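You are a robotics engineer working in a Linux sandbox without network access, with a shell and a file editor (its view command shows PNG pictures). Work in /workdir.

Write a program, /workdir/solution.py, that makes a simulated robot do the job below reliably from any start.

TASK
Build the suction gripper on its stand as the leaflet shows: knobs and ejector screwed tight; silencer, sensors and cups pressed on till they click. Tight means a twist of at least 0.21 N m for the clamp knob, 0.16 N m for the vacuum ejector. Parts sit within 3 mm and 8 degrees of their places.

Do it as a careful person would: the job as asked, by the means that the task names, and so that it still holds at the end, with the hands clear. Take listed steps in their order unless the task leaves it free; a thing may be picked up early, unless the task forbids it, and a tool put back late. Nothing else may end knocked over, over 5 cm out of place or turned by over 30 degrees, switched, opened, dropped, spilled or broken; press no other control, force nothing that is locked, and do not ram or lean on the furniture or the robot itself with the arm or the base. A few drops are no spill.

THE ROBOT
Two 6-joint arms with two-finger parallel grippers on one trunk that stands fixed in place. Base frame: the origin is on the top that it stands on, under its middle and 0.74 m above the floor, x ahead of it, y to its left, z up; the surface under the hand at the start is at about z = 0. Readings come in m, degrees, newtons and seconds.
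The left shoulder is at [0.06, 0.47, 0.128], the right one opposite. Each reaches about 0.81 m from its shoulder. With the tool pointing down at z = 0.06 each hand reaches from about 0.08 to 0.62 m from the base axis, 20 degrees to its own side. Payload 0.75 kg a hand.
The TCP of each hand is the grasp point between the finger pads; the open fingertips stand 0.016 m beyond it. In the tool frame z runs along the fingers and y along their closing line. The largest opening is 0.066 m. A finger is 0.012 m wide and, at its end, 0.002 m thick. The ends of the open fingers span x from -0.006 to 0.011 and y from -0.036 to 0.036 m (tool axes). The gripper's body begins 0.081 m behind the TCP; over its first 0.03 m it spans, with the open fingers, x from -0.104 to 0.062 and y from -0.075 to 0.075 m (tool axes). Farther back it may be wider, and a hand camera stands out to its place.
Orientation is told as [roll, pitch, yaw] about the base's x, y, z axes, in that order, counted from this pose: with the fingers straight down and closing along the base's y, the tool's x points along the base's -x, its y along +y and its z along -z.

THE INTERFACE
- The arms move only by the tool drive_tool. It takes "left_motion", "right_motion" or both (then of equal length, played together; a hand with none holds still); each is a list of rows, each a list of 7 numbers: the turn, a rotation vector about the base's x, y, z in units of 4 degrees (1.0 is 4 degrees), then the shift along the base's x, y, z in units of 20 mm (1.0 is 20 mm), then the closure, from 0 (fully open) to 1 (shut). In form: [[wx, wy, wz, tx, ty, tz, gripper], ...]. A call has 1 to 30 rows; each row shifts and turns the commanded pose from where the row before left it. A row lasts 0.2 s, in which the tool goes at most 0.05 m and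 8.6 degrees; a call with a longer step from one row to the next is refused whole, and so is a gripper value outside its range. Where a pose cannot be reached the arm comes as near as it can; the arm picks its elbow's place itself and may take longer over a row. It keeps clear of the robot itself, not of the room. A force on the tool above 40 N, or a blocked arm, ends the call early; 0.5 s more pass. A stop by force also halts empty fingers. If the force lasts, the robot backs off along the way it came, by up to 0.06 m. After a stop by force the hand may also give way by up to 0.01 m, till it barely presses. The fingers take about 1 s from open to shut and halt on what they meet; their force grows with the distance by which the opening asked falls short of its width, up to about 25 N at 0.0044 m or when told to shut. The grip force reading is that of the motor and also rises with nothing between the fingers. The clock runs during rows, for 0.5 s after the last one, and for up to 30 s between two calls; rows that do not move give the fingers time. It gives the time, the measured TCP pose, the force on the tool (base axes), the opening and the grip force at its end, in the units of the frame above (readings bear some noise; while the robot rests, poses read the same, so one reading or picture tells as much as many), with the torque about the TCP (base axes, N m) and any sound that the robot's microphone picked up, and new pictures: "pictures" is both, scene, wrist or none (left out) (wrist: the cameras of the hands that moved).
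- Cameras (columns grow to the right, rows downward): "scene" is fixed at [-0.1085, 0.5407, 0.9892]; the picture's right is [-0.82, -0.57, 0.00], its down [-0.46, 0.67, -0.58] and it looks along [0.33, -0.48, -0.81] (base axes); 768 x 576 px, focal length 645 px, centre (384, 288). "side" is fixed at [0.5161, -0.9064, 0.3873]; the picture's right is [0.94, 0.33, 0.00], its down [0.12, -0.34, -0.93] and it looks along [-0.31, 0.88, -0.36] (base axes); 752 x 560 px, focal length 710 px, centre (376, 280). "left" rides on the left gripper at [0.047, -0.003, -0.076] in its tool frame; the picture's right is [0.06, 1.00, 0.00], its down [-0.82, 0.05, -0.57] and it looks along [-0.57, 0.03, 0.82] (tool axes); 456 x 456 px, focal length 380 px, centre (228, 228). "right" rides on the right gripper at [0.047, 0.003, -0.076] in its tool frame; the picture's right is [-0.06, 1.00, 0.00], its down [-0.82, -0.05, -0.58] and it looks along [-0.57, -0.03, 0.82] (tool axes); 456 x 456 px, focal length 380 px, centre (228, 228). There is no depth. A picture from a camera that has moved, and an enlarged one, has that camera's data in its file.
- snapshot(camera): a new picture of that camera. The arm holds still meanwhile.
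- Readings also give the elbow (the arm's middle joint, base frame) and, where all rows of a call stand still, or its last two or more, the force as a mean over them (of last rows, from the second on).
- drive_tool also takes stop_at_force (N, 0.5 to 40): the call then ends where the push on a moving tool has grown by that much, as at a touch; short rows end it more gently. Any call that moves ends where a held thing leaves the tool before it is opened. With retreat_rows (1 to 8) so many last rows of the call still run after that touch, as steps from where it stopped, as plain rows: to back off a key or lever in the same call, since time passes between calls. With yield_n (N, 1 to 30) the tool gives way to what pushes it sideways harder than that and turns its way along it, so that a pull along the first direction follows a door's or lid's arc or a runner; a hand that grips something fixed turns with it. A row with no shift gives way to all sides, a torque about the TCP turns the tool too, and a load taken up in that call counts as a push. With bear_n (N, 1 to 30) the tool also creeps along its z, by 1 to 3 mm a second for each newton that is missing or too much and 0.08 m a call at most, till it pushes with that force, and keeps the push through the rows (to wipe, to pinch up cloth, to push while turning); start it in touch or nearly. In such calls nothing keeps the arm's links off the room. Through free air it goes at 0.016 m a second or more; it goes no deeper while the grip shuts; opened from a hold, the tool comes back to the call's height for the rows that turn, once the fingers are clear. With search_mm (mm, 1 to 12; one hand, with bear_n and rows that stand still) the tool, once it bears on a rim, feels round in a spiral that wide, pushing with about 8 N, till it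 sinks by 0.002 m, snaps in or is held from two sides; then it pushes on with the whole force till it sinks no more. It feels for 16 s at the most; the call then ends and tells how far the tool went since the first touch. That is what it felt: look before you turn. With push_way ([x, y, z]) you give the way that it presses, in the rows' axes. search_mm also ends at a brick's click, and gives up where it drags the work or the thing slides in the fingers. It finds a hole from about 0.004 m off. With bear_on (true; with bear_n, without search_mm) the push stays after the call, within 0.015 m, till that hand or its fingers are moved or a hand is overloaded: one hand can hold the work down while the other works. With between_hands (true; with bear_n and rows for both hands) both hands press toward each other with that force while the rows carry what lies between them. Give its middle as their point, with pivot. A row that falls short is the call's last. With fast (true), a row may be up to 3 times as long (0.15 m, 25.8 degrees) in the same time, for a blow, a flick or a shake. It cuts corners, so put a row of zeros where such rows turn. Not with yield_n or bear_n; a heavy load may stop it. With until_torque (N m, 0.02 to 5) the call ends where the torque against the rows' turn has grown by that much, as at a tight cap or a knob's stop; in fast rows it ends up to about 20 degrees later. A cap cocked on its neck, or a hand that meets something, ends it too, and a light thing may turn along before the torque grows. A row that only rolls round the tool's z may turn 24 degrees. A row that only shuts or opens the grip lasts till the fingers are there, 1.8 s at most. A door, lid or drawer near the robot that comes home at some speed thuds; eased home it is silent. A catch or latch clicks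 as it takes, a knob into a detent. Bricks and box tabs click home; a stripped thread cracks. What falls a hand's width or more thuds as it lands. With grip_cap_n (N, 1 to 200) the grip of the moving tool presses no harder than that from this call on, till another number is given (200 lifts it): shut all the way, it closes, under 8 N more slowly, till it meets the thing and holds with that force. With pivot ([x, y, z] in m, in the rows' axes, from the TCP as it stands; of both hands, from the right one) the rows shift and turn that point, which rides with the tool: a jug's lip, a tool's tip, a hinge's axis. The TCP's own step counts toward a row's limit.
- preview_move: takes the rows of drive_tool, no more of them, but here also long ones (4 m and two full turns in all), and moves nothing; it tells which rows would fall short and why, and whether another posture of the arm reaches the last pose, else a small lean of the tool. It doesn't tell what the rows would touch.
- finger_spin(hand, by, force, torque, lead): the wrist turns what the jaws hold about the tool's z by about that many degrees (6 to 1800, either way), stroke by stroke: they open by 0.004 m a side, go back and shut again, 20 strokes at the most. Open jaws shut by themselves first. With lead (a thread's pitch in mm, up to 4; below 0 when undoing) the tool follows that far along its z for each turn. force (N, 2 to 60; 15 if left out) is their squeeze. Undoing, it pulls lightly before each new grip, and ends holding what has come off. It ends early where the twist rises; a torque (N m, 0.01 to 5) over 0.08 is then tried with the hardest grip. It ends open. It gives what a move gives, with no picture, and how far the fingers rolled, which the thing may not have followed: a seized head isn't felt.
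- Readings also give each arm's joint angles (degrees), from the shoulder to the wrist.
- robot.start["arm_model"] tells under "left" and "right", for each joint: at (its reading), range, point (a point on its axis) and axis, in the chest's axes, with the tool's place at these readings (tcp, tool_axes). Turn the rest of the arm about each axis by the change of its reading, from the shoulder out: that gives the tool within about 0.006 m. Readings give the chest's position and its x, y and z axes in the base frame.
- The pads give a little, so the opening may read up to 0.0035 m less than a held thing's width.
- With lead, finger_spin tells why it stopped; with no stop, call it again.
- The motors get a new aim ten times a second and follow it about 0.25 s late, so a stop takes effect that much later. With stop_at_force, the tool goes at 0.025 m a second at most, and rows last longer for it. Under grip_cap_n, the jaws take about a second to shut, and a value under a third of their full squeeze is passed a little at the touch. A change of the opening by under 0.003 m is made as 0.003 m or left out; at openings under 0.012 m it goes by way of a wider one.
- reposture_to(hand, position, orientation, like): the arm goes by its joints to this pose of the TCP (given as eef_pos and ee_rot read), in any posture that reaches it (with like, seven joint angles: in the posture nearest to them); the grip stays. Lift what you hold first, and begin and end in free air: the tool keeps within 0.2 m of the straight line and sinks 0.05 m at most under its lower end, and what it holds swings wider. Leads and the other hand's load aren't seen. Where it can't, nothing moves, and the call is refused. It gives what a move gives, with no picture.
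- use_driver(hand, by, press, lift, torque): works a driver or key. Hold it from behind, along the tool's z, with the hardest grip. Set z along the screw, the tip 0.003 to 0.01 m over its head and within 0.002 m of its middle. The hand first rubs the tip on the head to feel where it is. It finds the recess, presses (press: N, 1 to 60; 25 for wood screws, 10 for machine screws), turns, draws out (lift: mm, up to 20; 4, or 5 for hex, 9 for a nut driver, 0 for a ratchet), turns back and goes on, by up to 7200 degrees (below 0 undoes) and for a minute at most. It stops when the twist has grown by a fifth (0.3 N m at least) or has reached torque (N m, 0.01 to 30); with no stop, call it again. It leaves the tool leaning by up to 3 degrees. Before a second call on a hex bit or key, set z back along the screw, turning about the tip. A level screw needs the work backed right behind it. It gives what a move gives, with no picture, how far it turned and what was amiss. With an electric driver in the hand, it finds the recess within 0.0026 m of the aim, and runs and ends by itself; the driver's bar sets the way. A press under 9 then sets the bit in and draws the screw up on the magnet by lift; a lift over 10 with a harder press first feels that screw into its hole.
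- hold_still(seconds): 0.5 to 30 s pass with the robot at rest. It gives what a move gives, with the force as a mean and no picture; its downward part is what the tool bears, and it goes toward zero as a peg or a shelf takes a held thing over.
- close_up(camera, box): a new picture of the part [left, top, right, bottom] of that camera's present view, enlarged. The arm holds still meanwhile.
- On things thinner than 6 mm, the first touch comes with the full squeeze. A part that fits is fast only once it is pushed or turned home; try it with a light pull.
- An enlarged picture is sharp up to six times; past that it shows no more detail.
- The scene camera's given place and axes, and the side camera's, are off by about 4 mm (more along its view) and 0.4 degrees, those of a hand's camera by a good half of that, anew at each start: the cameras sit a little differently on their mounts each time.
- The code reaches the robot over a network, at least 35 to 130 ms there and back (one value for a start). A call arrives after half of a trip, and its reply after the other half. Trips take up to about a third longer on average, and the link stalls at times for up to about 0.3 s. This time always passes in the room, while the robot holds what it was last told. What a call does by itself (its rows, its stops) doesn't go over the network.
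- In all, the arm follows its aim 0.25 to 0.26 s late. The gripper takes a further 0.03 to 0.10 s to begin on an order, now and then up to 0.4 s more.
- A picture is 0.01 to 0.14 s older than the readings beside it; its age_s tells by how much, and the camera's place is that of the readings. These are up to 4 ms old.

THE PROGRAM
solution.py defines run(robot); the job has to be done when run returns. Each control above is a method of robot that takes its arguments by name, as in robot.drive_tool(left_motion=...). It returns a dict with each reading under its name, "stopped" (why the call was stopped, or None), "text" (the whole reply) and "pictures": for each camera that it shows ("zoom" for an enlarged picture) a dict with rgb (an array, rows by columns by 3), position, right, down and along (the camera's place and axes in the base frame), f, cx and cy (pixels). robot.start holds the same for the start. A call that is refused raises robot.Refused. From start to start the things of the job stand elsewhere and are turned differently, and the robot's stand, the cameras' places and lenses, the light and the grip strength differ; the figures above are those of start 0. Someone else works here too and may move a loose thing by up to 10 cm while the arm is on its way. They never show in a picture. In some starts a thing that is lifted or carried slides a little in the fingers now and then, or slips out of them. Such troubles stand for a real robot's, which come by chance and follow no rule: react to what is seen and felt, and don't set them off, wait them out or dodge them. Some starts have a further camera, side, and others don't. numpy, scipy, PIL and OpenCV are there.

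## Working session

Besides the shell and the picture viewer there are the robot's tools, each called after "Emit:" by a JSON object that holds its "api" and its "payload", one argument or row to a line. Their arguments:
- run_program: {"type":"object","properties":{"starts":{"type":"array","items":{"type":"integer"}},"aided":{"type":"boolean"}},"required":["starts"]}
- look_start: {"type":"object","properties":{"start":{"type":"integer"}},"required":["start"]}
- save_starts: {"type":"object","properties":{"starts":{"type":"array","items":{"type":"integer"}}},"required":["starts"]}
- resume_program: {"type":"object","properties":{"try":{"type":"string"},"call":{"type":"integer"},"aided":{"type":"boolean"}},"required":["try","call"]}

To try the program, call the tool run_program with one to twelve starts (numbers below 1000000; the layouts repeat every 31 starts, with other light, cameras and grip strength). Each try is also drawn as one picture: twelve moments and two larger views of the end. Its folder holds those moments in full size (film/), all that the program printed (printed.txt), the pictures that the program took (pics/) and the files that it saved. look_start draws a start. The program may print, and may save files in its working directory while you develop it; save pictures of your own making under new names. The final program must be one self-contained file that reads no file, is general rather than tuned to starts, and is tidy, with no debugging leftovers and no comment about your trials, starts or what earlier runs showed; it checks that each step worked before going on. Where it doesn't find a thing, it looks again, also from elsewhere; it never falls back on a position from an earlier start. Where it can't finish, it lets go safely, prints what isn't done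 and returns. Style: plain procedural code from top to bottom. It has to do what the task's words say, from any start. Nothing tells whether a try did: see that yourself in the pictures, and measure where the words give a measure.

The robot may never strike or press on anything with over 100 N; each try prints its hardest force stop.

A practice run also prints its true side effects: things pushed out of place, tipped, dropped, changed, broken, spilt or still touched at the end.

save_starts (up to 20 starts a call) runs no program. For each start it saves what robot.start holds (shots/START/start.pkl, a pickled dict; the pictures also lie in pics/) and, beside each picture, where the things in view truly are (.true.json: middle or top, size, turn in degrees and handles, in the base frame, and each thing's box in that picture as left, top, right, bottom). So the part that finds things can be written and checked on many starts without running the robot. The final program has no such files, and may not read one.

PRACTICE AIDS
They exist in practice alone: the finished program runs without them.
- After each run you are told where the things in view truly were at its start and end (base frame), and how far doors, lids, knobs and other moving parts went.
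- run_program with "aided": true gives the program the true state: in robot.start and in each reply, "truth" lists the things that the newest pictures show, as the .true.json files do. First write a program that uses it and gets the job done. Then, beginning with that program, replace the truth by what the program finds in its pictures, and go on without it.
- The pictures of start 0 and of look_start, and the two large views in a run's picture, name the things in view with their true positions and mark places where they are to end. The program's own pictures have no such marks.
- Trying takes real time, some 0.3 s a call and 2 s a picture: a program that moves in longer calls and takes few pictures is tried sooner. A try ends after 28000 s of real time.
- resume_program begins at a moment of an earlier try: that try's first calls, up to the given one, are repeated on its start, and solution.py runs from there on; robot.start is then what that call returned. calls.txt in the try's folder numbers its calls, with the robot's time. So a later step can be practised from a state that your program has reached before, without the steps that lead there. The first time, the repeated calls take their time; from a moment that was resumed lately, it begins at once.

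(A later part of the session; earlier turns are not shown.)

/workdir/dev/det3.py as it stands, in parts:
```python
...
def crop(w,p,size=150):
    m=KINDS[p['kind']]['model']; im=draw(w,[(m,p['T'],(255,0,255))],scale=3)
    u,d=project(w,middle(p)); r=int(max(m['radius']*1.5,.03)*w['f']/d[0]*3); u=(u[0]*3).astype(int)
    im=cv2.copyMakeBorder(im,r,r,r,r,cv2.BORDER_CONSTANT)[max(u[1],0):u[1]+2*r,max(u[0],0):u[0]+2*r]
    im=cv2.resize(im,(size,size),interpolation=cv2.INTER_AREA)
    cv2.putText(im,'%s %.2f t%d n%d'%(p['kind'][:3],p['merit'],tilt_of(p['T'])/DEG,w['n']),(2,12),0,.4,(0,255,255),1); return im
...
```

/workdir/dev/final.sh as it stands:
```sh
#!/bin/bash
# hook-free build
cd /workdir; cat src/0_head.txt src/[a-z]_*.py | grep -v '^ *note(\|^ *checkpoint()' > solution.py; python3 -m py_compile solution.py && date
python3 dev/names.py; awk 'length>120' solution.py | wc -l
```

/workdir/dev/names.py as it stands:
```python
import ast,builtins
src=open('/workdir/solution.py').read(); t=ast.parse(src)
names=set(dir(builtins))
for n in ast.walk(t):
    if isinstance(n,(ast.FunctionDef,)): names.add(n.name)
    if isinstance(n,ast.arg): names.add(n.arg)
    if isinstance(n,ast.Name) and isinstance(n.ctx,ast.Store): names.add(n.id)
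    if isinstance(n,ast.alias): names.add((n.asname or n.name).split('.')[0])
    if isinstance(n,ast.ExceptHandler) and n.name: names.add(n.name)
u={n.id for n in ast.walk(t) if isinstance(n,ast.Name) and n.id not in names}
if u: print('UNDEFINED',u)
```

```bash
cd /workdir && bash dev/final.sh && wc solution.py && ls runs | tail -20
```

```text
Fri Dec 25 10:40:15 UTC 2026
0
  2621  16796 121781 solution.py
026_start182
026_start183
026_start184
026_start185
027_start158
028_start158
029_start158
030_start158
031_start188
031_start191
031_start193
031_start195
031_start197
031_start198
031_start200
031_start201
031_start203
031_start207
031_start210
031_start211
```

Emit:
{"api": "run_program", "payload": {
  "starts": [217,218,220,221,223,225,227,230,233,235,236,237]
}}

```text
start 217: the program ran to its end; ended at 1385 s after 873 calls; force stops 0; side effects: none; picture: runs/032_start217/film.png
truly, at the start (base frame, m): tool spine middle [0.195, 0.279, 0.023], turned 37.0 degrees; cross arm middle [0.438, 0.339, 0.025], turned -171.0 degrees; stem spring middle [0.388, 0.004, 0.013], turned 2.0 degrees; stem spring middle [0.369, -0.13, 0.008], turned 49.0 degrees; cross arm middle [0.234, 0.439, 0.025], turned 118.0 degrees; stem spring middle [0.266, -0.211, 0.027], turned -41.0 degrees; stem spring middle [0.418, -0.19, 0.013], turned 138.0 degrees; clamp knob middle [0.374, 0.234, 0.01], turned -102.0 degrees; pan sensor middle [0.065, -0.161, 0.008], turned 8.0 degrees; suction cup middle [0.436, -0.275, 0.012], turned 170.0 degrees; suction cup middle [0.385, -0.44, 0.012], turned 175.0 degrees; clamp knob middle [0.105, 0.101, 0.01], turned -151.0 degrees; pan sensor middle [0.143, -0.024, 0.008], turned -164.0 degrees; suction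 cup middle [0.126, -0.357, 0.012], turned -39.0 degrees; suction cup middle [0.285, -0.145, 0.013], turned 123.0 degrees; vacuum ejector middle [0.232, -0.436, 0.014], turned -125.0 degrees
truly, at the end (base frame, m): tool spine middle [0.27, 0.01, 0.059], turned 90.0 degrees; cross arm middle [0.271, 0.095, 0.081], turned -90.0 degrees; stem spring middle [0.328, 0.094, 0.085], turned 23.0 degrees; stem spring middle [0.211, -0.074, 0.085], turned 58.0 degrees; cross arm middle [0.269, -0.075, 0.081], turned -90.0 degrees; stem spring middle [0.213, 0.095, 0.085], turned -114.0 degrees; stem spring middle [0.327, -0.075, 0.085], turned 143.0 degrees; clamp knob middle [0.271, 0.095, 0.078], turned -137.0 degrees; pan sensor middle [0.27, 0.054, 0.072], turned -92.0 degrees; suction cup middle [0.327, -0.075, 0.111], turned -129.0 degrees; suction cup middle [0.213, 0.096, 0.111], turned 22.0 degrees; clamp knob middle [0.269, -0.075, 0.078], turned -140.0 degrees; pan sensor middle [0.27, -0.034, 0.072], turned 80.0 degrees; suction cup middle [0.329, 0.095, 0.111], turned -175.0 degrees; suction cup middle [0.211, -0.075, 0.111], turned 143.0 degrees; vacuum ejector middle [0.27, 0.01, 0.075], turned 98.0 degrees
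The gripper is built.

start 218: the program ran to its end; ended at 1492 s after 951 calls; force stops 0; side effects: none; picture: runs/032_start218/film.png
truly, at the start (base frame, m): tool spine middle [0.089, 0.173, 0.023], turned -112.0 degrees; cross arm middle [0.395, 0.141, 0.025], turned 56.0 degrees; stem spring middle [0.267, -0.187, 0.013], turned -131.0 degrees; stem spring middle [0.377, -0.208, 0.013], turned -179.0 degrees; cross arm middle [0.232, 0.324, 0.025], turned -2.0 degrees; stem spring middle [0.316, -0.309, 0.027], turned 126.0 degrees; stem spring middle [0.319, -0.489, 0.013], turned 55.0 degrees; clamp knob middle [0.25, 0.128, 0.01], turned -150.0 degrees; pan sensor middle [0.312, -0.203, 0.008], turned -22.0 degrees; suction cup middle [0.27, -0.082, 0.024], turned -98.0 degrees; suction cup middle [0.36, -0.08, 0.024], turned -27.0 degrees; clamp knob middle [0.296, 0.254, 0.01], turned 83.0 degrees; pan sensor middle [0.535, -0.447, 0.008], turned -26.0 degrees; suction cup middle [0.446, -0.395, 0.012], turned -2.0 degrees; suction cup middle [0.509, -0.31, 0.012], turned 165.0 degrees; vacuum ejector middle [0.178, -0.32, 0.014], turned -137.0 degrees
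truly, at the end (base frame, m): tool spine middle [0.32, -0.04, 0.059], turned 90.0 degrees; cross arm middle [0.32, 0.045, 0.081], turned 90.0 degrees; stem spring middle [0.377, -0.124, 0.085], turned -177.0 degrees; stem spring middle [0.262, -0.125, 0.085], turned 153.0 degrees; cross arm middle [0.32, -0.125, 0.081], turned -90.0 degrees; stem spring middle [0.263, 0.045, 0.085], turned -81.0 degrees; stem spring middle [0.378, 0.045, 0.085], turned -2.0 degrees; clamp knob middle [0.32, -0.125, 0.078], turned 88.0 degrees; pan sensor middle [0.32, 0.004, 0.072], turned -170.0 degrees; suction cup middle [0.262, -0.125, 0.111], turned -156.0 degrees; suction cup middle [0.378, 0.045, 0.111], turned -30.0 degrees; clamp knob middle [0.32, 0.045, 0.078], turned 41.0 degrees; pan sensor middle [0.32, -0.084, 0.072], turned -119.0 degrees; suction cup middle [0.262, 0.045, 0.111], turned -48.0 degrees; suction cup middle [0.378, -0.124, 0.111], turned -167.0 degrees; vacuum ejector middle [0.32, -0.04, 0.075], turned 129.0 degrees
The gripper is built.

start 220: the program ran to its end; ended at 1368 s after 868 calls; force stops 0; side effects: none; picture: runs/032_start220/film.png
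truly, at the start (base frame, m): tool spine middle [0.099, 0.212, 0.023], turned -16.0 degrees; cross arm middle [0.178, 0.358, 0.025], turned 166.0 degrees; stem spring middle [0.346, 0.098, 0.025], turned -11.0 degrees; stem spring middle [0.317, -0.006, 0.025], turned 144.0 degrees; cross arm middle [0.371, 0.289, 0.025], turned -176.0 degrees; stem spring middle [0.433, -0.366, 0.013], turned -85.0 degrees; stem spring middle [0.216, -0.168, 0.013], turned 66.0 degrees; clamp knob middle [0.456, 0.169, 0.01], turned 64.0 degrees; pan sensor middle [0.159, -0.029, 0.008], turned -56.0 degrees; suction cup middle [0.192, -0.238, 0.012], turned 46.0 degrees; suction cup middle [0.383, -0.425, 0.012], turned 62.0 degrees; clamp knob middle [0.484, 0.258, 0.01], turned 6.0 degrees; pan sensor middle [0.439, -0.219, 0.008], turned -119.0 degrees; suction cup middle [0.162, -0.165, 0.012], turned -154.0 degrees; suction cup middle [0.224, -0.355, 0.012], turned 175.0 degrees; vacuum ejector middle [0.472, 0.108, 0.014], turned -37.0 degrees
truly, at the end (base frame, m): tool spine middle [0.32, 0.06, 0.059], turned -90.0 degrees; cross arm middle [0.32, -0.025, 0.081], turned 90.0 degrees; stem spring middle [0.378, 0.144, 0.085], turned -122.0 degrees; stem spring middle [0.263, 0.146, 0.085], turned 124.0 degrees; cross arm middle [0.32, 0.145, 0.081], turned -91.0 degrees; stem spring middle [0.377, -0.025, 0.085], turned 62.0 degrees; stem spring middle [0.262, -0.025, 0.085], turned 112.0 degrees; clamp knob middle [0.319, -0.025, 0.078], turned 40.0 degrees; pan sensor middle [0.319, 0.016, 0.072], turned -178.0 degrees; suction cup middle [0.378, -0.025, 0.111], turned 136.0 degrees; suction cup middle [0.262, -0.025, 0.111], turned -80.0 degrees; clamp knob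 middle [0.321, 0.145, 0.078], turned -5.0 degrees; pan sensor middle [0.32, 0.104, 0.072], turned 177.0 degrees; suction cup middle [0.378, 0.144, 0.111], turned 71.0 degrees; suction cup middle [0.262, 0.146, 0.111], turned 12.0 degrees; vacuum ejector middle [0.32, 0.06, 0.075], turned -144.0 degrees
The gripper is built.

start 221: the program ran to its end; ended at 1510 s after 969 calls; force stops 0; side effects: none; picture: runs/032_start221/film.png
truly, at the start (base frame, m): tool spine middle [0.141, 0.166, 0.023], turned -96.0 degrees; cross arm middle [0.356, 0.445, 0.025], turned 104.0 degrees; stem spring middle [0.43, -0.295, 0.013], turned -7.0 degrees; stem spring middle [0.45, -0.22, 0.013], turned 83.0 degrees; cross arm middle [0.306, 0.289, 0.025], turned 95.0 degrees; stem spring middle [0.393, 0.08, 0.013], turned 17.0 degrees; stem spring middle [0.39, -0.233, 0.013], turned 142.0 degrees; clamp knob middle [0.46, 0.287, 0.01], turned 54.0 degrees; pan sensor middle [0.391, -0.052, 0.008], turned 60.0 degrees; suction cup middle [0.287, -0.232, 0.026], turned -82.0 degrees; suction cup middle [0.157, -0.342, 0.012], turned -71.0 degrees; clamp knob middle [0.344, 0.529, 0.01], turned 110.0 degrees; pan sensor middle [0.454, -0.107, 0.008], turned -113.0 degrees; suction cup middle [0.26, 0.064, 0.024], turned 88.0 degrees; suction cup middle [0.251, -0.009, 0.024], turned -154.0 degrees; vacuum ejector middle [0.432, 0.164, 0.014], turned -83.0 degrees
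truly, at the end (base frame, m): tool spine middle [0.27, 0.11, 0.059], turned -89.0 degrees; cross arm middle [0.269, 0.195, 0.081], turned 91.0 degrees; stem spring middle [0.212, 0.194, 0.085], turned -126.0 degrees; stem spring middle [0.328, 0.026, 0.085], turned -120.0 degrees; cross arm middle [0.271, 0.025, 0.081], turned 91.0 degrees; stem spring middle [0.327, 0.195, 0.085], turned -10.0 degrees; stem spring middle [0.213, 0.024, 0.085], turned -140.0 degrees; clamp knob middle [0.271, 0.025, 0.078], turned 37.0 degrees; pan sensor middle [0.269, 0.154, 0.072], turned -164.0 degrees; suction cup middle [0.211, 0.194, 0.111], turned 128.0 degrees; suction cup middle [0.329, 0.026, 0.111], turned 65.0 degrees; clamp knob middle [0.269, 0.195, 0.078], turned 55.0 degrees; pan sensor middle [0.27, 0.066, 0.072], turned -75.0 degrees; suction cup middle [0.327, 0.196, 0.111], turned 5.0 degrees; suction cup middle [0.213, 0.024, 0.111], turned -133.0 degrees; vacuum ejector middle [0.27, 0.11, 0.075], turned 66.0 degrees
The gripper is built.

start 223: the program ran to its end; ended at 1440 s after 895 calls; force stops 0; side effects: none; picture: runs/032_start223/film.png
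truly, at the start (base frame, m): tool spine middle [0.07, 0.211, 0.023], turned -49.0 degrees; cross arm middle [0.233, 0.307, 0.025], turned -128.0 degrees; stem spring middle [0.397, -0.18, 0.013], turned 111.0 degrees; stem spring middle [0.308, -0.256, 0.027], turned 54.0 degrees; cross arm middle [0.377, 0.326, 0.025], turned 16.0 degrees; stem spring middle [0.299, -0.477, 0.013], turned -34.0 degrees; stem spring middle [0.409, -0.357, 0.013], turned 81.0 degrees; clamp knob middle [0.489, 0.417, 0.01], turned 114.0 degrees; pan sensor middle [0.463, -0.129, 0.008], turned 77.0 degrees; suction cup middle [0.261, 0.06, 0.024], turned 118.0 degrees; suction cup middle [0.11, -0.236, 0.012], turned -96.0 degrees; clamp knob middle [0.517, 0.329, 0.01], turned -154.0 degrees; pan sensor middle [0.363, -0.06, 0.008], turned -105.0 degrees; suction cup middle [0.431, -0.307, 0.012], turned 78.0 degrees; suction cup middle [0.369, -0.106, 0.012], turned 165.0 degrees; vacuum ejector middle [0.242, -0.031, 0.026], turned -104.0 degrees
truly, at the end (base frame, m): tool spine middle [0.27, 0.01, 0.059], turned -90.0 degrees; cross arm middle [0.27, 0.095, 0.081], turned -90.0 degrees; stem spring middle [0.212, -0.075, 0.085], turned 151.0 degrees; stem spring middle [0.212, 0.094, 0.085], turned -39.0 degrees; cross arm middle [0.27, -0.075, 0.081], turned -90.0 degrees; stem spring middle [0.327, 0.094, 0.085], turned 176.0 degrees; stem spring middle [0.328, -0.074, 0.085], turned 134.0 degrees; clamp knob middle [0.27, 0.095, 0.078], turned 41.0 degrees; pan sensor middle [0.27, 0.054, 0.072], turned -90.0 degrees; suction cup middle [0.328, 0.095, 0.111], turned 131.0 degrees; suction cup middle [0.212, 0.095, 0.111], turned 42.0 degrees; clamp knob middle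 [0.27, -0.075, 0.078], turned 103.0 degrees; pan sensor middle [0.27, -0.034, 0.072], turned -79.0 degrees; suction cup middle [0.328, -0.074, 0.111], turned 111.0 degrees; suction cup middle [0.212, -0.075, 0.111], turned -136.0 degrees; vacuum ejector middle [0.27, 0.01, 0.075], turned -1.0 degrees
The gripper is built.

start 225: the program ran to its end; ended at 1407 s after 894 calls; force stops 0; side effects: none; picture: runs/032_start225/film.png
truly, at the start (base frame, m): tool spine middle [0.167, 0.331, 0.023], turned 157.0 degrees; cross arm middle [0.432, 0.169, 0.025], turned -152.0 degrees; stem spring middle [0.487, -0.009, 0.013], turned -177.0 degrees; stem spring middle [0.337, -0.285, 0.027], turned -178.0 degrees; cross arm middle [0.353, 0.427, 0.025], turned 133.0 degrees; stem spring middle [0.444, -0.376, 0.013], turned -53.0 degrees; stem spring middle [0.183, -0.338, 0.013], turned 131.0 degrees; clamp knob middle [0.169, 0.198, 0.01], turned -39.0 degrees; pan sensor middle [0.324, -0.498, 0.008], turned -30.0 degrees; suction cup middle [0.206, 0.037, 0.012], turned 19.0 degrees; suction cup middle [0.449, -0.056, 0.012], turned 113.0 degrees; clamp knob middle [0.339, 0.288, 0.01], turned -162.0 degrees; pan sensor middle [0.465, -0.179, 0.008], turned 179.0 degrees; suction cup middle [0.276, -0.527, 0.012], turned -65.0 degrees; suction cup middle [0.212, -0.21, 0.012], turned -24.0 degrees; vacuum ejector middle [0.182, -0.094, 0.014], turned -113.0 degrees
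truly, at the end (base frame, m): tool spine middle [0.32, -0.04, 0.059], turned -90.0 degrees; cross arm middle [0.32, 0.045, 0.081], turned -89.0 degrees; stem spring middle [0.262, -0.124, 0.085], turned -14.0 degrees; stem spring middle [0.377, -0.126, 0.085], turned -169.0 degrees; cross arm middle [0.319, -0.125, 0.081], turned 89.0 degrees; stem spring middle [0.378, 0.046, 0.085], turned -158.0 degrees; stem spring middle [0.263, 0.044, 0.085], turned 19.0 degrees; clamp knob middle [0.319, -0.125, 0.078], turned -95.0 degrees; pan sensor middle [0.32, 0.004, 0.072], turned -163.0 degrees; suction cup middle [0.378, 0.046, 0.111], turned -118.0 degrees; suction cup middle [0.261, -0.124, 0.111], turned 103.0 degrees; clamp knob middle [0.32, 0.045, 0.078], turned 160.0 degrees; pan sensor middle [0.32, -0.084, 0.072], turned -178.0 degrees; suction cup middle [0.262, 0.044, 0.111], turned -90.0 degrees; suction cup middle [0.377, -0.126, 0.111], turned -6.0 degrees; vacuum ejector middle [0.32, -0.04, 0.075], turned 148.0 degrees
The gripper is built.

start 227: the program ran to its end; ended at 1359 s after 859 calls; force stops 0; side effects: none; picture: runs/032_start227/film.png
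truly, at the start (base frame, m): tool spine middle [0.136, 0.125, 0.023], turned 56.0 degrees; cross arm middle [0.397, 0.335, 0.025], turned 2.0 degrees; stem spring middle [0.317, -0.214, 0.027], turned 150.0 degrees; stem spring middle [0.17, -0.148, 0.013], turned 90.0 degrees; cross arm middle [0.334, 0.219, 0.025], turned -92.0 degrees; stem spring middle [0.381, -0.225, 0.027], turned 78.0 degrees; stem spring middle [0.273, -0.426, 0.013], turned 107.0 degrees; clamp knob middle [0.332, 0.398, 0.01], turned -98.0 degrees; pan sensor middle [0.544, -0.334, 0.008], turned 154.0 degrees; suction cup middle [0.457, 0.008, 0.012], turned 28.0 degrees; suction cup middle [0.341, -0.361, 0.026], turned 85.0 degrees; clamp knob middle [0.372, 0.492, 0.01], turned 8.0 degrees; pan sensor middle [0.451, -0.105, 0.008], turned -133.0 degrees; suction cup middle [0.282, -0.034, 0.024], turned 146.0 degrees; suction cup middle [0.484, -0.242, 0.012], turned 56.0 degrees; vacuum ejector middle [0.404, -0.446, 0.014], turned -174.0 degrees
truly, at the end (base frame, m): tool spine middle [0.32, 0.01, 0.059], turned 91.0 degrees; cross arm middle [0.321, -0.075, 0.081], turned -89.0 degrees; stem spring middle [0.378, -0.074, 0.085], turned 153.0 degrees; stem spring middle [0.377, 0.095, 0.085], turned 0.0 degrees; cross arm middle [0.319, 0.095, 0.081], turned -90.0 degrees; stem spring middle [0.262, 0.094, 0.085], turned -26.0 degrees; stem spring middle [0.263, -0.077, 0.085], turned 62.0 degrees; clamp knob middle [0.321, -0.075, 0.078], turned 160.0 degrees; pan sensor middle [0.321, -0.034, 0.072], turned 172.0 degrees; suction cup middle [0.263, -0.077, 0.111], turned -161.0 degrees; suction cup middle [0.379, -0.074, 0.111], turned 97.0 degrees; clamp knob middle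 [0.319, 0.095, 0.078], turned -83.0 degrees; pan sensor middle [0.32, 0.054, 0.072], turned -154.0 degrees; suction cup middle [0.377, 0.095, 0.111], turned -168.0 degrees; suction cup middle [0.261, 0.094, 0.111], turned -105.0 degrees; vacuum ejector middle [0.32, 0.01, 0.075], turned -5.0 degrees
The gripper is built.

start 230: the program ran to its end; ended at 1345 s after 863 calls; force stops 0; side effects: none; picture: runs/032_start230/film.png
truly, at the start (base frame, m): tool spine middle [0.226, 0.476, 0.023], turned 91.0 degrees; cross arm middle [0.408, 0.105, 0.025], turned -31.0 degrees; stem spring middle [0.171, -0.394, 0.013], turned -42.0 degrees; stem spring middle [0.295, -0.219, 0.027], turned 45.0 degrees; cross arm middle [0.508, 0.314, 0.025], turned 37.0 degrees; stem spring middle [0.116, -0.052, 0.013], turned -81.0 degrees; stem spring middle [0.382, -0.256, 0.013], turned 167.0 degrees; clamp knob middle [0.348, 0.358, 0.01], turned 13.0 degrees; pan sensor middle [0.123, -0.129, 0.008], turned 169.0 degrees; suction cup middle [0.436, -0.232, 0.012], turned 45.0 degrees; suction cup middle [0.299, -0.293, 0.026], turned 105.0 degrees; clamp knob middle [0.367, 0.273, 0.01], turned -141.0 degrees; pan sensor middle [0.469, -0.351, 0.008], turned -18.0 degrees; suction cup middle [0.248, 0.004, 0.024], turned -115.0 degrees; suction cup middle [0.117, -0.254, 0.012], turned -47.0 degrees; vacuum ejector middle [0.43, -0.144, 0.014], turned -147.0 degrees
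truly, at the end (base frame, m): tool spine middle [0.27, 0.06, 0.059], turned 90.0 degrees; cross arm middle [0.27, 0.145, 0.081], turned 90.0 degrees; stem spring middle [0.212, -0.025, 0.085], turned 5.0 degrees; stem spring middle [0.213, 0.145, 0.085], turned -61.0 degrees; cross arm middle [0.27, -0.025, 0.081], turned -90.0 degrees; stem spring middle [0.328, 0.145, 0.085], turned -50.0 degrees; stem spring middle [0.327, -0.025, 0.085], turned -133.0 degrees; clamp knob middle [0.269, -0.025, 0.078], turned -34.0 degrees; pan sensor middle [0.27, 0.104, 0.072], turned -167.0 degrees; suction cup middle [0.328, -0.025, 0.111], turned 65.0 degrees; suction cup middle [0.212, -0.026, 0.111], turned 105.0 degrees; clamp knob middle [0.27, 0.145, 0.078], turned 161.0 degrees; pan sensor middle [0.27, 0.016, 0.072], turned 165.0 degrees; suction cup middle [0.328, 0.145, 0.111], turned 137.0 degrees; suction cup middle [0.212, 0.145, 0.111], turned 162.0 degrees; vacuum ejector middle [0.27, 0.06, 0.075], turned 12.0 degrees
The gripper is built.

start 233: the program ran to its end; ended at 1272 s after 832 calls; force stops 0; side effects: none; picture: runs/032_start233/film.png
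truly, at the start (base frame, m): tool spine middle [0.285, 0.394, 0.023], turned -91.0 degrees; cross arm middle [0.398, 0.575, 0.025], turned -116.0 degrees; stem spring middle [0.365, 0.081, 0.013], turned 87.0 degrees; stem spring middle [0.361, -0.057, 0.013], turned -15.0 degrees; cross arm middle [-0.029, 0.288, 0.025], turned 110.0 degrees; stem spring middle [0.204, -0.359, 0.013], turned -119.0 degrees; stem spring middle [0.132, -0.123, 0.013], turned 44.0 degrees; clamp knob middle [0.346, 0.396, 0.01], turned 46.0 degrees; pan sensor middle [0.095, 0.074, 0.008], turned 166.0 degrees; suction cup middle [0.115, 0.184, 0.012], turned -64.0 degrees; suction cup middle [0.414, 0.094, 0.012], turned 99.0 degrees; clamp knob middle [0.378, 0.476, 0.01], turned -135.0 degrees; pan sensor middle [0.376, -0.343, 0.008], turned 28.0 degrees; suction cup middle [0.291, -0.229, 0.026], turned 129.0 degrees; suction cup middle [0.454, -0.19, 0.012], turned 3.0 degrees; vacuum ejector middle [0.136, -0.196, 0.014], turned 177.0 degrees
truly, at the end (base frame, m): tool spine middle [0.27, 0.11, 0.059], turned -91.0 degrees; cross arm middle [0.271, 0.195, 0.081], turned -90.0 degrees; stem spring middle [0.329, 0.194, 0.085], turned 31.0 degrees; stem spring middle [0.212, 0.025, 0.085], turned -14.0 degrees; cross arm middle [0.269, 0.025, 0.081], turned -90.0 degrees; stem spring middle [0.327, 0.024, 0.085], turned 18.0 degrees; stem spring middle [0.213, 0.195, 0.085], turned -42.0 degrees; clamp knob middle [0.271, 0.195, 0.078], turned -6.0 degrees; pan sensor middle [0.27, 0.066, 0.072], turned 34.0 degrees; suction cup middle [0.213, 0.195, 0.111], turned -81.0 degrees; suction cup middle [0.329, 0.194, 0.111], turned 96.0 degrees; clamp knob middle [0.269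, 0.025, 0.078], turned 160.0 degrees; pan sensor middle [0.27, 0.154, 0.072], turned 176.0 degrees; suction cup middle [0.327, 0.025, 0.111], turned -93.0 degrees; suction cup middle [0.211, 0.025, 0.111], turned 49.0 degrees; vacuum ejector middle [0.27, 0.11, 0.075], turned -116.0 degrees
The gripper is built.

start 235: the program ran to its end; ended at 1384 s after 842 calls; force stops 0; side effects: none; picture: runs/032_start235/film.png
truly, at the start (base frame, m): tool spine middle [0.113, 0.245, 0.023], turned -112.0 degrees; cross arm middle [0.424, 0.424, 0.025], turned 29.0 degrees; stem spring middle [0.314, -0.277, 0.027], turned -10.0 degrees; stem spring middle [0.256, -0.102, 0.025], turned -114.0 degrees; cross arm middle [0.388, 0.271, 0.025], turned -44.0 degrees; stem spring middle [0.165, -0.126, 0.013], turned 67.0 degrees; stem spring middle [0.16, -0.345, 0.013], turned 135.0 degrees; clamp knob middle [0.206, 0.185, 0.01], turned -89.0 degrees; pan sensor middle [0.132, -0.284, 0.008], turned -59.0 degrees; suction cup middle [0.505, -0.381, 0.012], turned -22.0 degrees; suction cup middle [0.356, -0.364, 0.026], turned -34.0 degrees; clamp knob middle [0.283, 0.149, 0.01], turned -109.0 degrees; pan sensor middle [0.392, -0.511, 0.008], turned 78.0 degrees; suction cup middle [0.487, -0.266, 0.012], turned 110.0 degrees; suction cup middle [0.441, -0.325, 0.012], turned 95.0 degrees; vacuum ejector middle [0.43, -0.111, 0.014], turned 85.0 degrees
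truly, at the end (base frame, m): tool spine middle [0.32, -0.04, 0.059], turned 90.0 degrees; cross arm middle [0.32, 0.045, 0.081], turned 91.0 degrees; stem spring middle [0.262, 0.044, 0.085], turned 126.0 degrees; stem spring middle [0.263, -0.126, 0.085], turned -153.0 degrees; cross arm middle [0.321, -0.125, 0.081], turned -89.0 degrees; stem spring middle [0.378, -0.124, 0.085], turned -28.0 degrees; stem spring middle [0.377, 0.045, 0.085], turned -69.0 degrees; clamp knob middle [0.32, -0.125, 0.078], turned -139.0 degrees; pan sensor middle [0.32, 0.004, 0.072], turned -166.0 degrees; suction cup middle [0.378, 0.046, 0.111], turned -170.0 degrees; suction cup middle [0.262, 0.045, 0.111], turned 131.0 degrees; clamp knob middle [0.32, 0.045, 0.078], turned -140.0 degrees; pan sensor middle [0.32, -0.084, 0.072], turned 165.0 degrees; suction cup middle [0.263, -0.126, 0.111], turned 126.0 degrees; suction cup middle [0.379, -0.123, 0.111], turned 126.0 degrees; vacuum ejector middle [0.32, -0.04, 0.075], turned -6.0 degrees
The gripper is built.

start 236: the program ran to its end; ended at 1319 s after 807 calls; force stops 0; side effects: none; picture: runs/032_start236/film.png
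truly, at the start (base frame, m): tool spine middle [0.384, 0.322, 0.023], turned -33.0 degrees; cross arm middle [0.113, 0.294, 0.025], turned 7.0 degrees; stem spring middle [0.491, -0.382, 0.013], turned 177.0 degrees; stem spring middle [0.337, -0.49, 0.013], turned -48.0 degrees; cross arm middle [0.37, 0.191, 0.025], turned -111.0 degrees; stem spring middle [0.306, -0.436, 0.027], turned -93.0 degrees; stem spring middle [0.39, -0.007, 0.025], turned 81.0 degrees; clamp knob middle [0.245, 0.131, 0.01], turned 77.0 degrees; pan sensor middle [0.21, -0.335, 0.008], turned -80.0 degrees; suction cup middle [0.376, -0.35, 0.026], turned -42.0 degrees; suction cup middle [0.256, -0.178, 0.014], turned -5.0 degrees; clamp knob middle [0.181, 0.193, 0.01], turned -69.0 degrees; pan sensor middle [0.466, -0.152, 0.008], turned -148.0 degrees; suction cup middle [0.29, -0.078, 0.024], turned -46.0 degrees; suction cup middle [0.328, -0.199, 0.012], turned -125.0 degrees; vacuum ejector middle [0.449, -0.333, 0.014], turned 163.0 degrees
truly, at the end (base frame, m): tool spine middle [0.32, -0.04, 0.059], turned 90.0 degrees; cross arm middle [0.321, 0.045, 0.081], turned 89.0 degrees; stem spring middle [0.378, 0.044, 0.085], turned 84.0 degrees; stem spring middle [0.263, 0.046, 0.085], turned -64.0 degrees; cross arm middle [0.319, -0.125, 0.081], turned 89.0 degrees; stem spring middle [0.377, -0.126, 0.085], turned -48.0 degrees; stem spring middle [0.261, -0.123, 0.085], turned 59.0 degrees; clamp knob middle [0.319, -0.125, 0.078], turned -33.0 degrees; pan sensor middle [0.32, 0.004, 0.072], turned -172.0 degrees; suction cup middle [0.263, 0.045, 0.111], turned 87.0 degrees; suction cup middle [0.261, -0.124, 0.111], turned -40.0 degrees; clamp knob middle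 [0.32, 0.045, 0.078], turned -80.0 degrees; pan sensor middle [0.32, -0.084, 0.072], turned 153.0 degrees; suction cup middle [0.379, 0.044, 0.111], turned -4.0 degrees; suction cup middle [0.377, -0.126, 0.111], turned -157.0 degrees; vacuum ejector middle [0.32, -0.04, 0.075], turned 101.0 degrees
The gripper is built.

start 237: the program ran to its end; ended at 1416 s after 859 calls; force stops 0; side effects: none; picture: runs/032_start237/film.png
truly, at the start (base frame, m): tool spine middle [0.107, 0.23, 0.023], turned 37.0 degrees; cross arm middle [0.226, 0.548, 0.025], turned 14.0 degrees; stem spring middle [0.301, -0.006, 0.025], turned -25.0 degrees; stem spring middle [0.345, -0.079, 0.013], turned -148.0 degrees; cross arm middle [0.386, 0.36, 0.025], turned -85.0 degrees; stem spring middle [0.291, -0.186, 0.027], turned 59.0 degrees; stem spring middle [0.215, -0.051, 0.013], turned -77.0 degrees; clamp knob middle [0.509, 0.443, 0.01], turned -179.0 degrees; pan sensor middle [0.344, -0.431, 0.008], turned -128.0 degrees; suction cup middle [0.164, -0.122, 0.012], turned 12.0 degrees; suction cup middle [0.473, -0.27, 0.012], turned -58.0 degrees; clamp knob middle [0.268, 0.3, 0.01], turned 113.0 degrees; pan sensor middle [0.136, -0.169, 0.008], turned 101.0 degrees; suction cup middle [0.326, -0.286, 0.026], turned -166.0 degrees; suction cup middle [0.45, -0.41, 0.012], turned 37.0 degrees; vacuum ejector middle [0.16, -0.059, 0.014], turned -97.0 degrees
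truly, at the end (base frame, m): tool spine middle [0.32, 0.06, 0.059], turned 91.0 degrees; cross arm middle [0.32, -0.024, 0.081], turned -89.0 degrees; stem spring middle [0.377, 0.145, 0.085], turned -7.0 degrees; stem spring middle [0.263, -0.026, 0.085], turned -178.0 degrees; cross arm middle [0.319, 0.145, 0.081], turned -90.0 degrees; stem spring middle [0.378, -0.023, 0.085], turned 64.0 degrees; stem spring middle [0.262, 0.145, 0.085], turned -166.0 degrees; clamp knob middle [0.319, 0.145, 0.078], turned 102.0 degrees; pan sensor middle [0.319, 0.104, 0.072], turned -172.0 degrees; suction cup middle [0.377, 0.145, 0.111], turned -104.0 degrees; suction cup middle [0.262, -0.025, 0.111], turned -24.0 degrees; clamp knob middle [0.321, -0.025, 0.078], turned 112.0 degrees; pan sensor middle [0.321, 0.016, 0.072], turned 166.0 degrees; suction cup middle [0.261, 0.145, 0.111], turned 13.0 degrees; suction cup middle [0.378, -0.023, 0.111], turned 172.0 degrees; vacuum ejector middle [0.32, 0.06, 0.075], turned -62.0 degrees
The gripper is built.
```

View /workdir/runs/032_start217/film.png

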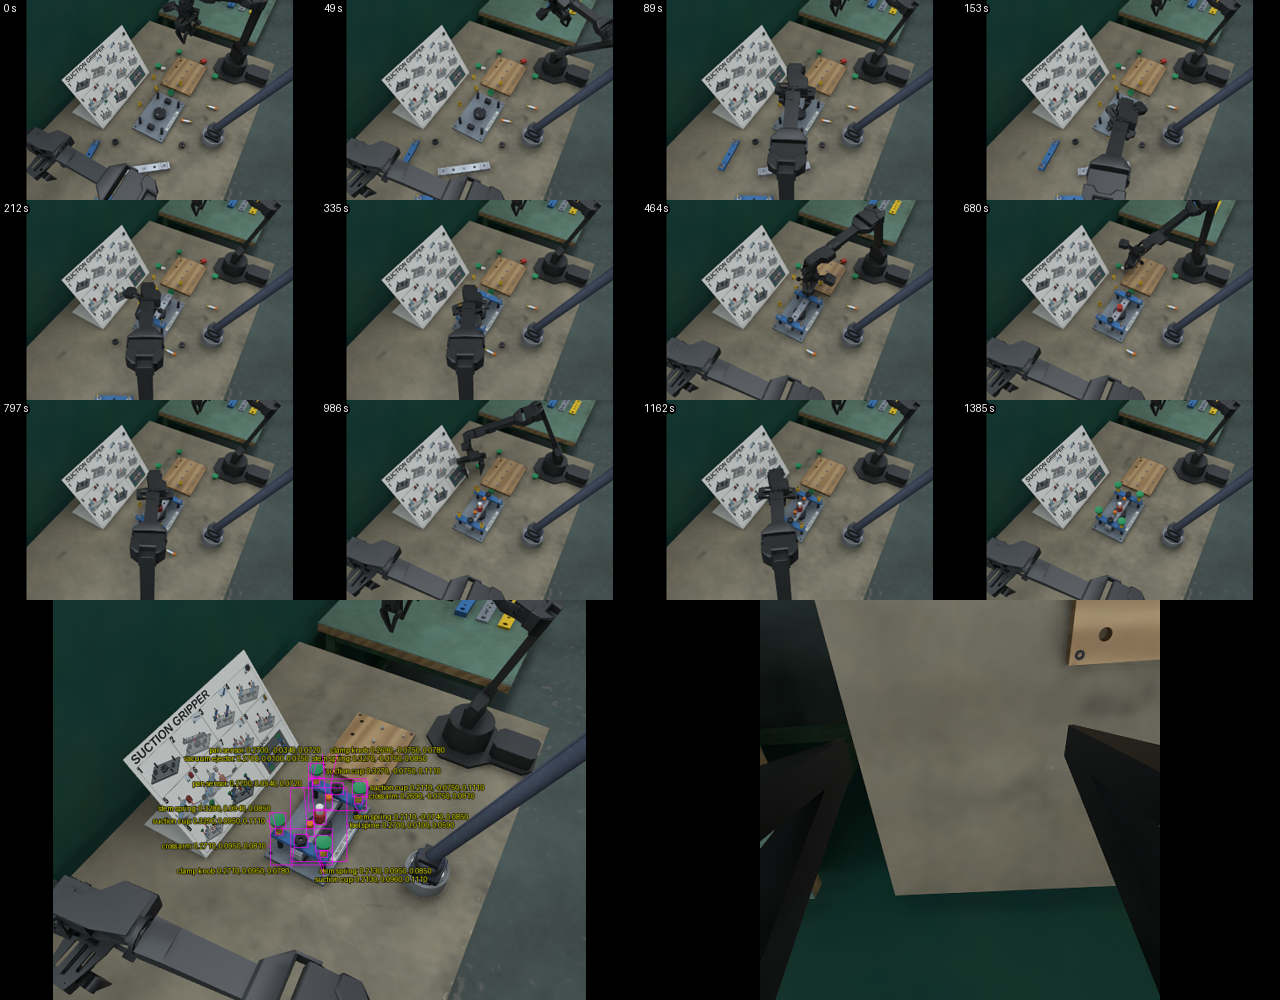

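```bash
cd /workdir && ls runs/032_start217 runs/032_start217/film && for d in runs/032_*; do echo $d; cat $d/printed.txt; done; tail -30 runs/032_start217/calls.txt | cut -c1-220
```

```text
runs/032_start217:
calls.txt
film
film.png
pics
printed.txt
solution.py

runs/032_start217/film:
00_0s.png
01_49s.png
02_89s.png
03_153s.png
04_212s.png
05_335s.png
06_464s.png
07_680s.png
08_797s.png
09_986s.png
10_1162s.png
11_1385s.png
runs/032_start217
The gripper is built.
runs/032_start218
The gripper is built.
runs/032_start220
The gripper is built.
runs/032_start221
The gripper is built.
runs/032_start223
The gripper is built.
runs/032_start225
The gripper is built.
runs/032_start227
The gripper is built.
runs/032_start230
The gripper is built.
runs/032_start233
The gripper is built.
runs/032_start235
The gripper is built.
runs/032_start236
The gripper is built.
runs/032_start237
The gripper is built.
844 1343.1 s close_up
845 1344.5 s drive_tool
846 1345.2 s drive_tool
847 1346.0 s drive_tool
848 1346.8 s drive_tool
849 1347.8 s drive_tool
850 1349.0 s drive_tool
851 1354.5 s drive_tool
852 1355.3 s drive_tool
853 1355.3 s snapshot
854 1355.4 s close_up
855 1356.6 s drive_tool
856 1358.4 s drive_tool
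857 1358.5 s close_up
858 1365.0 s drive_tool
859 1365.0 s close_up
860 1366.7 s drive_tool
861 1367.8 s drive_tool
862 1369.0 s drive_tool
863 1369.7 s drive_tool
864 1370.5 s drive_tool
865 1371.2 s drive_tool
866 1373.0 s drive_tool
867 1374.8 s drive_tool
868 1376.5 s drive_tool
869 1378.3 s drive_tool
870 1379.2 s drive_tool
871 1380.6 s drive_tool
872 1380.7 s close_up
873 1384.7 s drive_tool
```

```bash
cd /workdir && cat > dev/ends.py <<'EOF'
import sys, glob, numpy as np, cv2
from PIL import Image, ImageDraw
runs = sorted(glob.glob('/workdir/runs/%s_start*' % sys.argv[1]))
tiles = []
for r in runs:
    f = sorted(glob.glob(r + '/film/*.png'))[-1]
    im = np.array(Image.open(f).convert('RGB'))
    hsv = cv2.cvtColor(im, cv2.COLOR_RGB2HSV)
    m = ((hsv[..., 0] < 6) | (hsv[..., 0] > 172)) & (hsv[..., 1] > 130) & (hsv[..., 2] > 60)
    n, lab, st, c = cv2.connectedComponentsWithStats(m.astype(np.uint8))
    H, W = m.shape
    best = max(range(1, n), key=lambda i: st[i, 4] - 0.2 * np.hypot(c[i][0] - W / 2, c[i][1] - H / 2))
    x, y = c[best]
    t = Image.fromarray(im).crop((int(x - 90), int(y - 90), int(x + 90), int(y + 90))).resize((400, 400), Image.LANCZOS)
    ImageDraw.Draw(t).text((4, 4), r.split('_')[-1], fill=(255, 255, 0))
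    tiles.append(t)
out = Image.new('RGB', (1600, 400 * ((len(tiles) + 3) // 4)))
for i, t in enumerate(tiles):
    out.paste(t, (400 * (i % 4), 400 * (i // 4)))
out.save('/workdir/tmp/ends.png')
print(im.shape)
EOF
python3 dev/ends.py 032; ls runs/032_start217/pics | tail -8
```

```text
(400, 640, 3)
919_right.json
919_right.png
920_zoom.json
920_zoom.png
932_right.json
932_right.png
933_zoom.json
933_zoom.png
```

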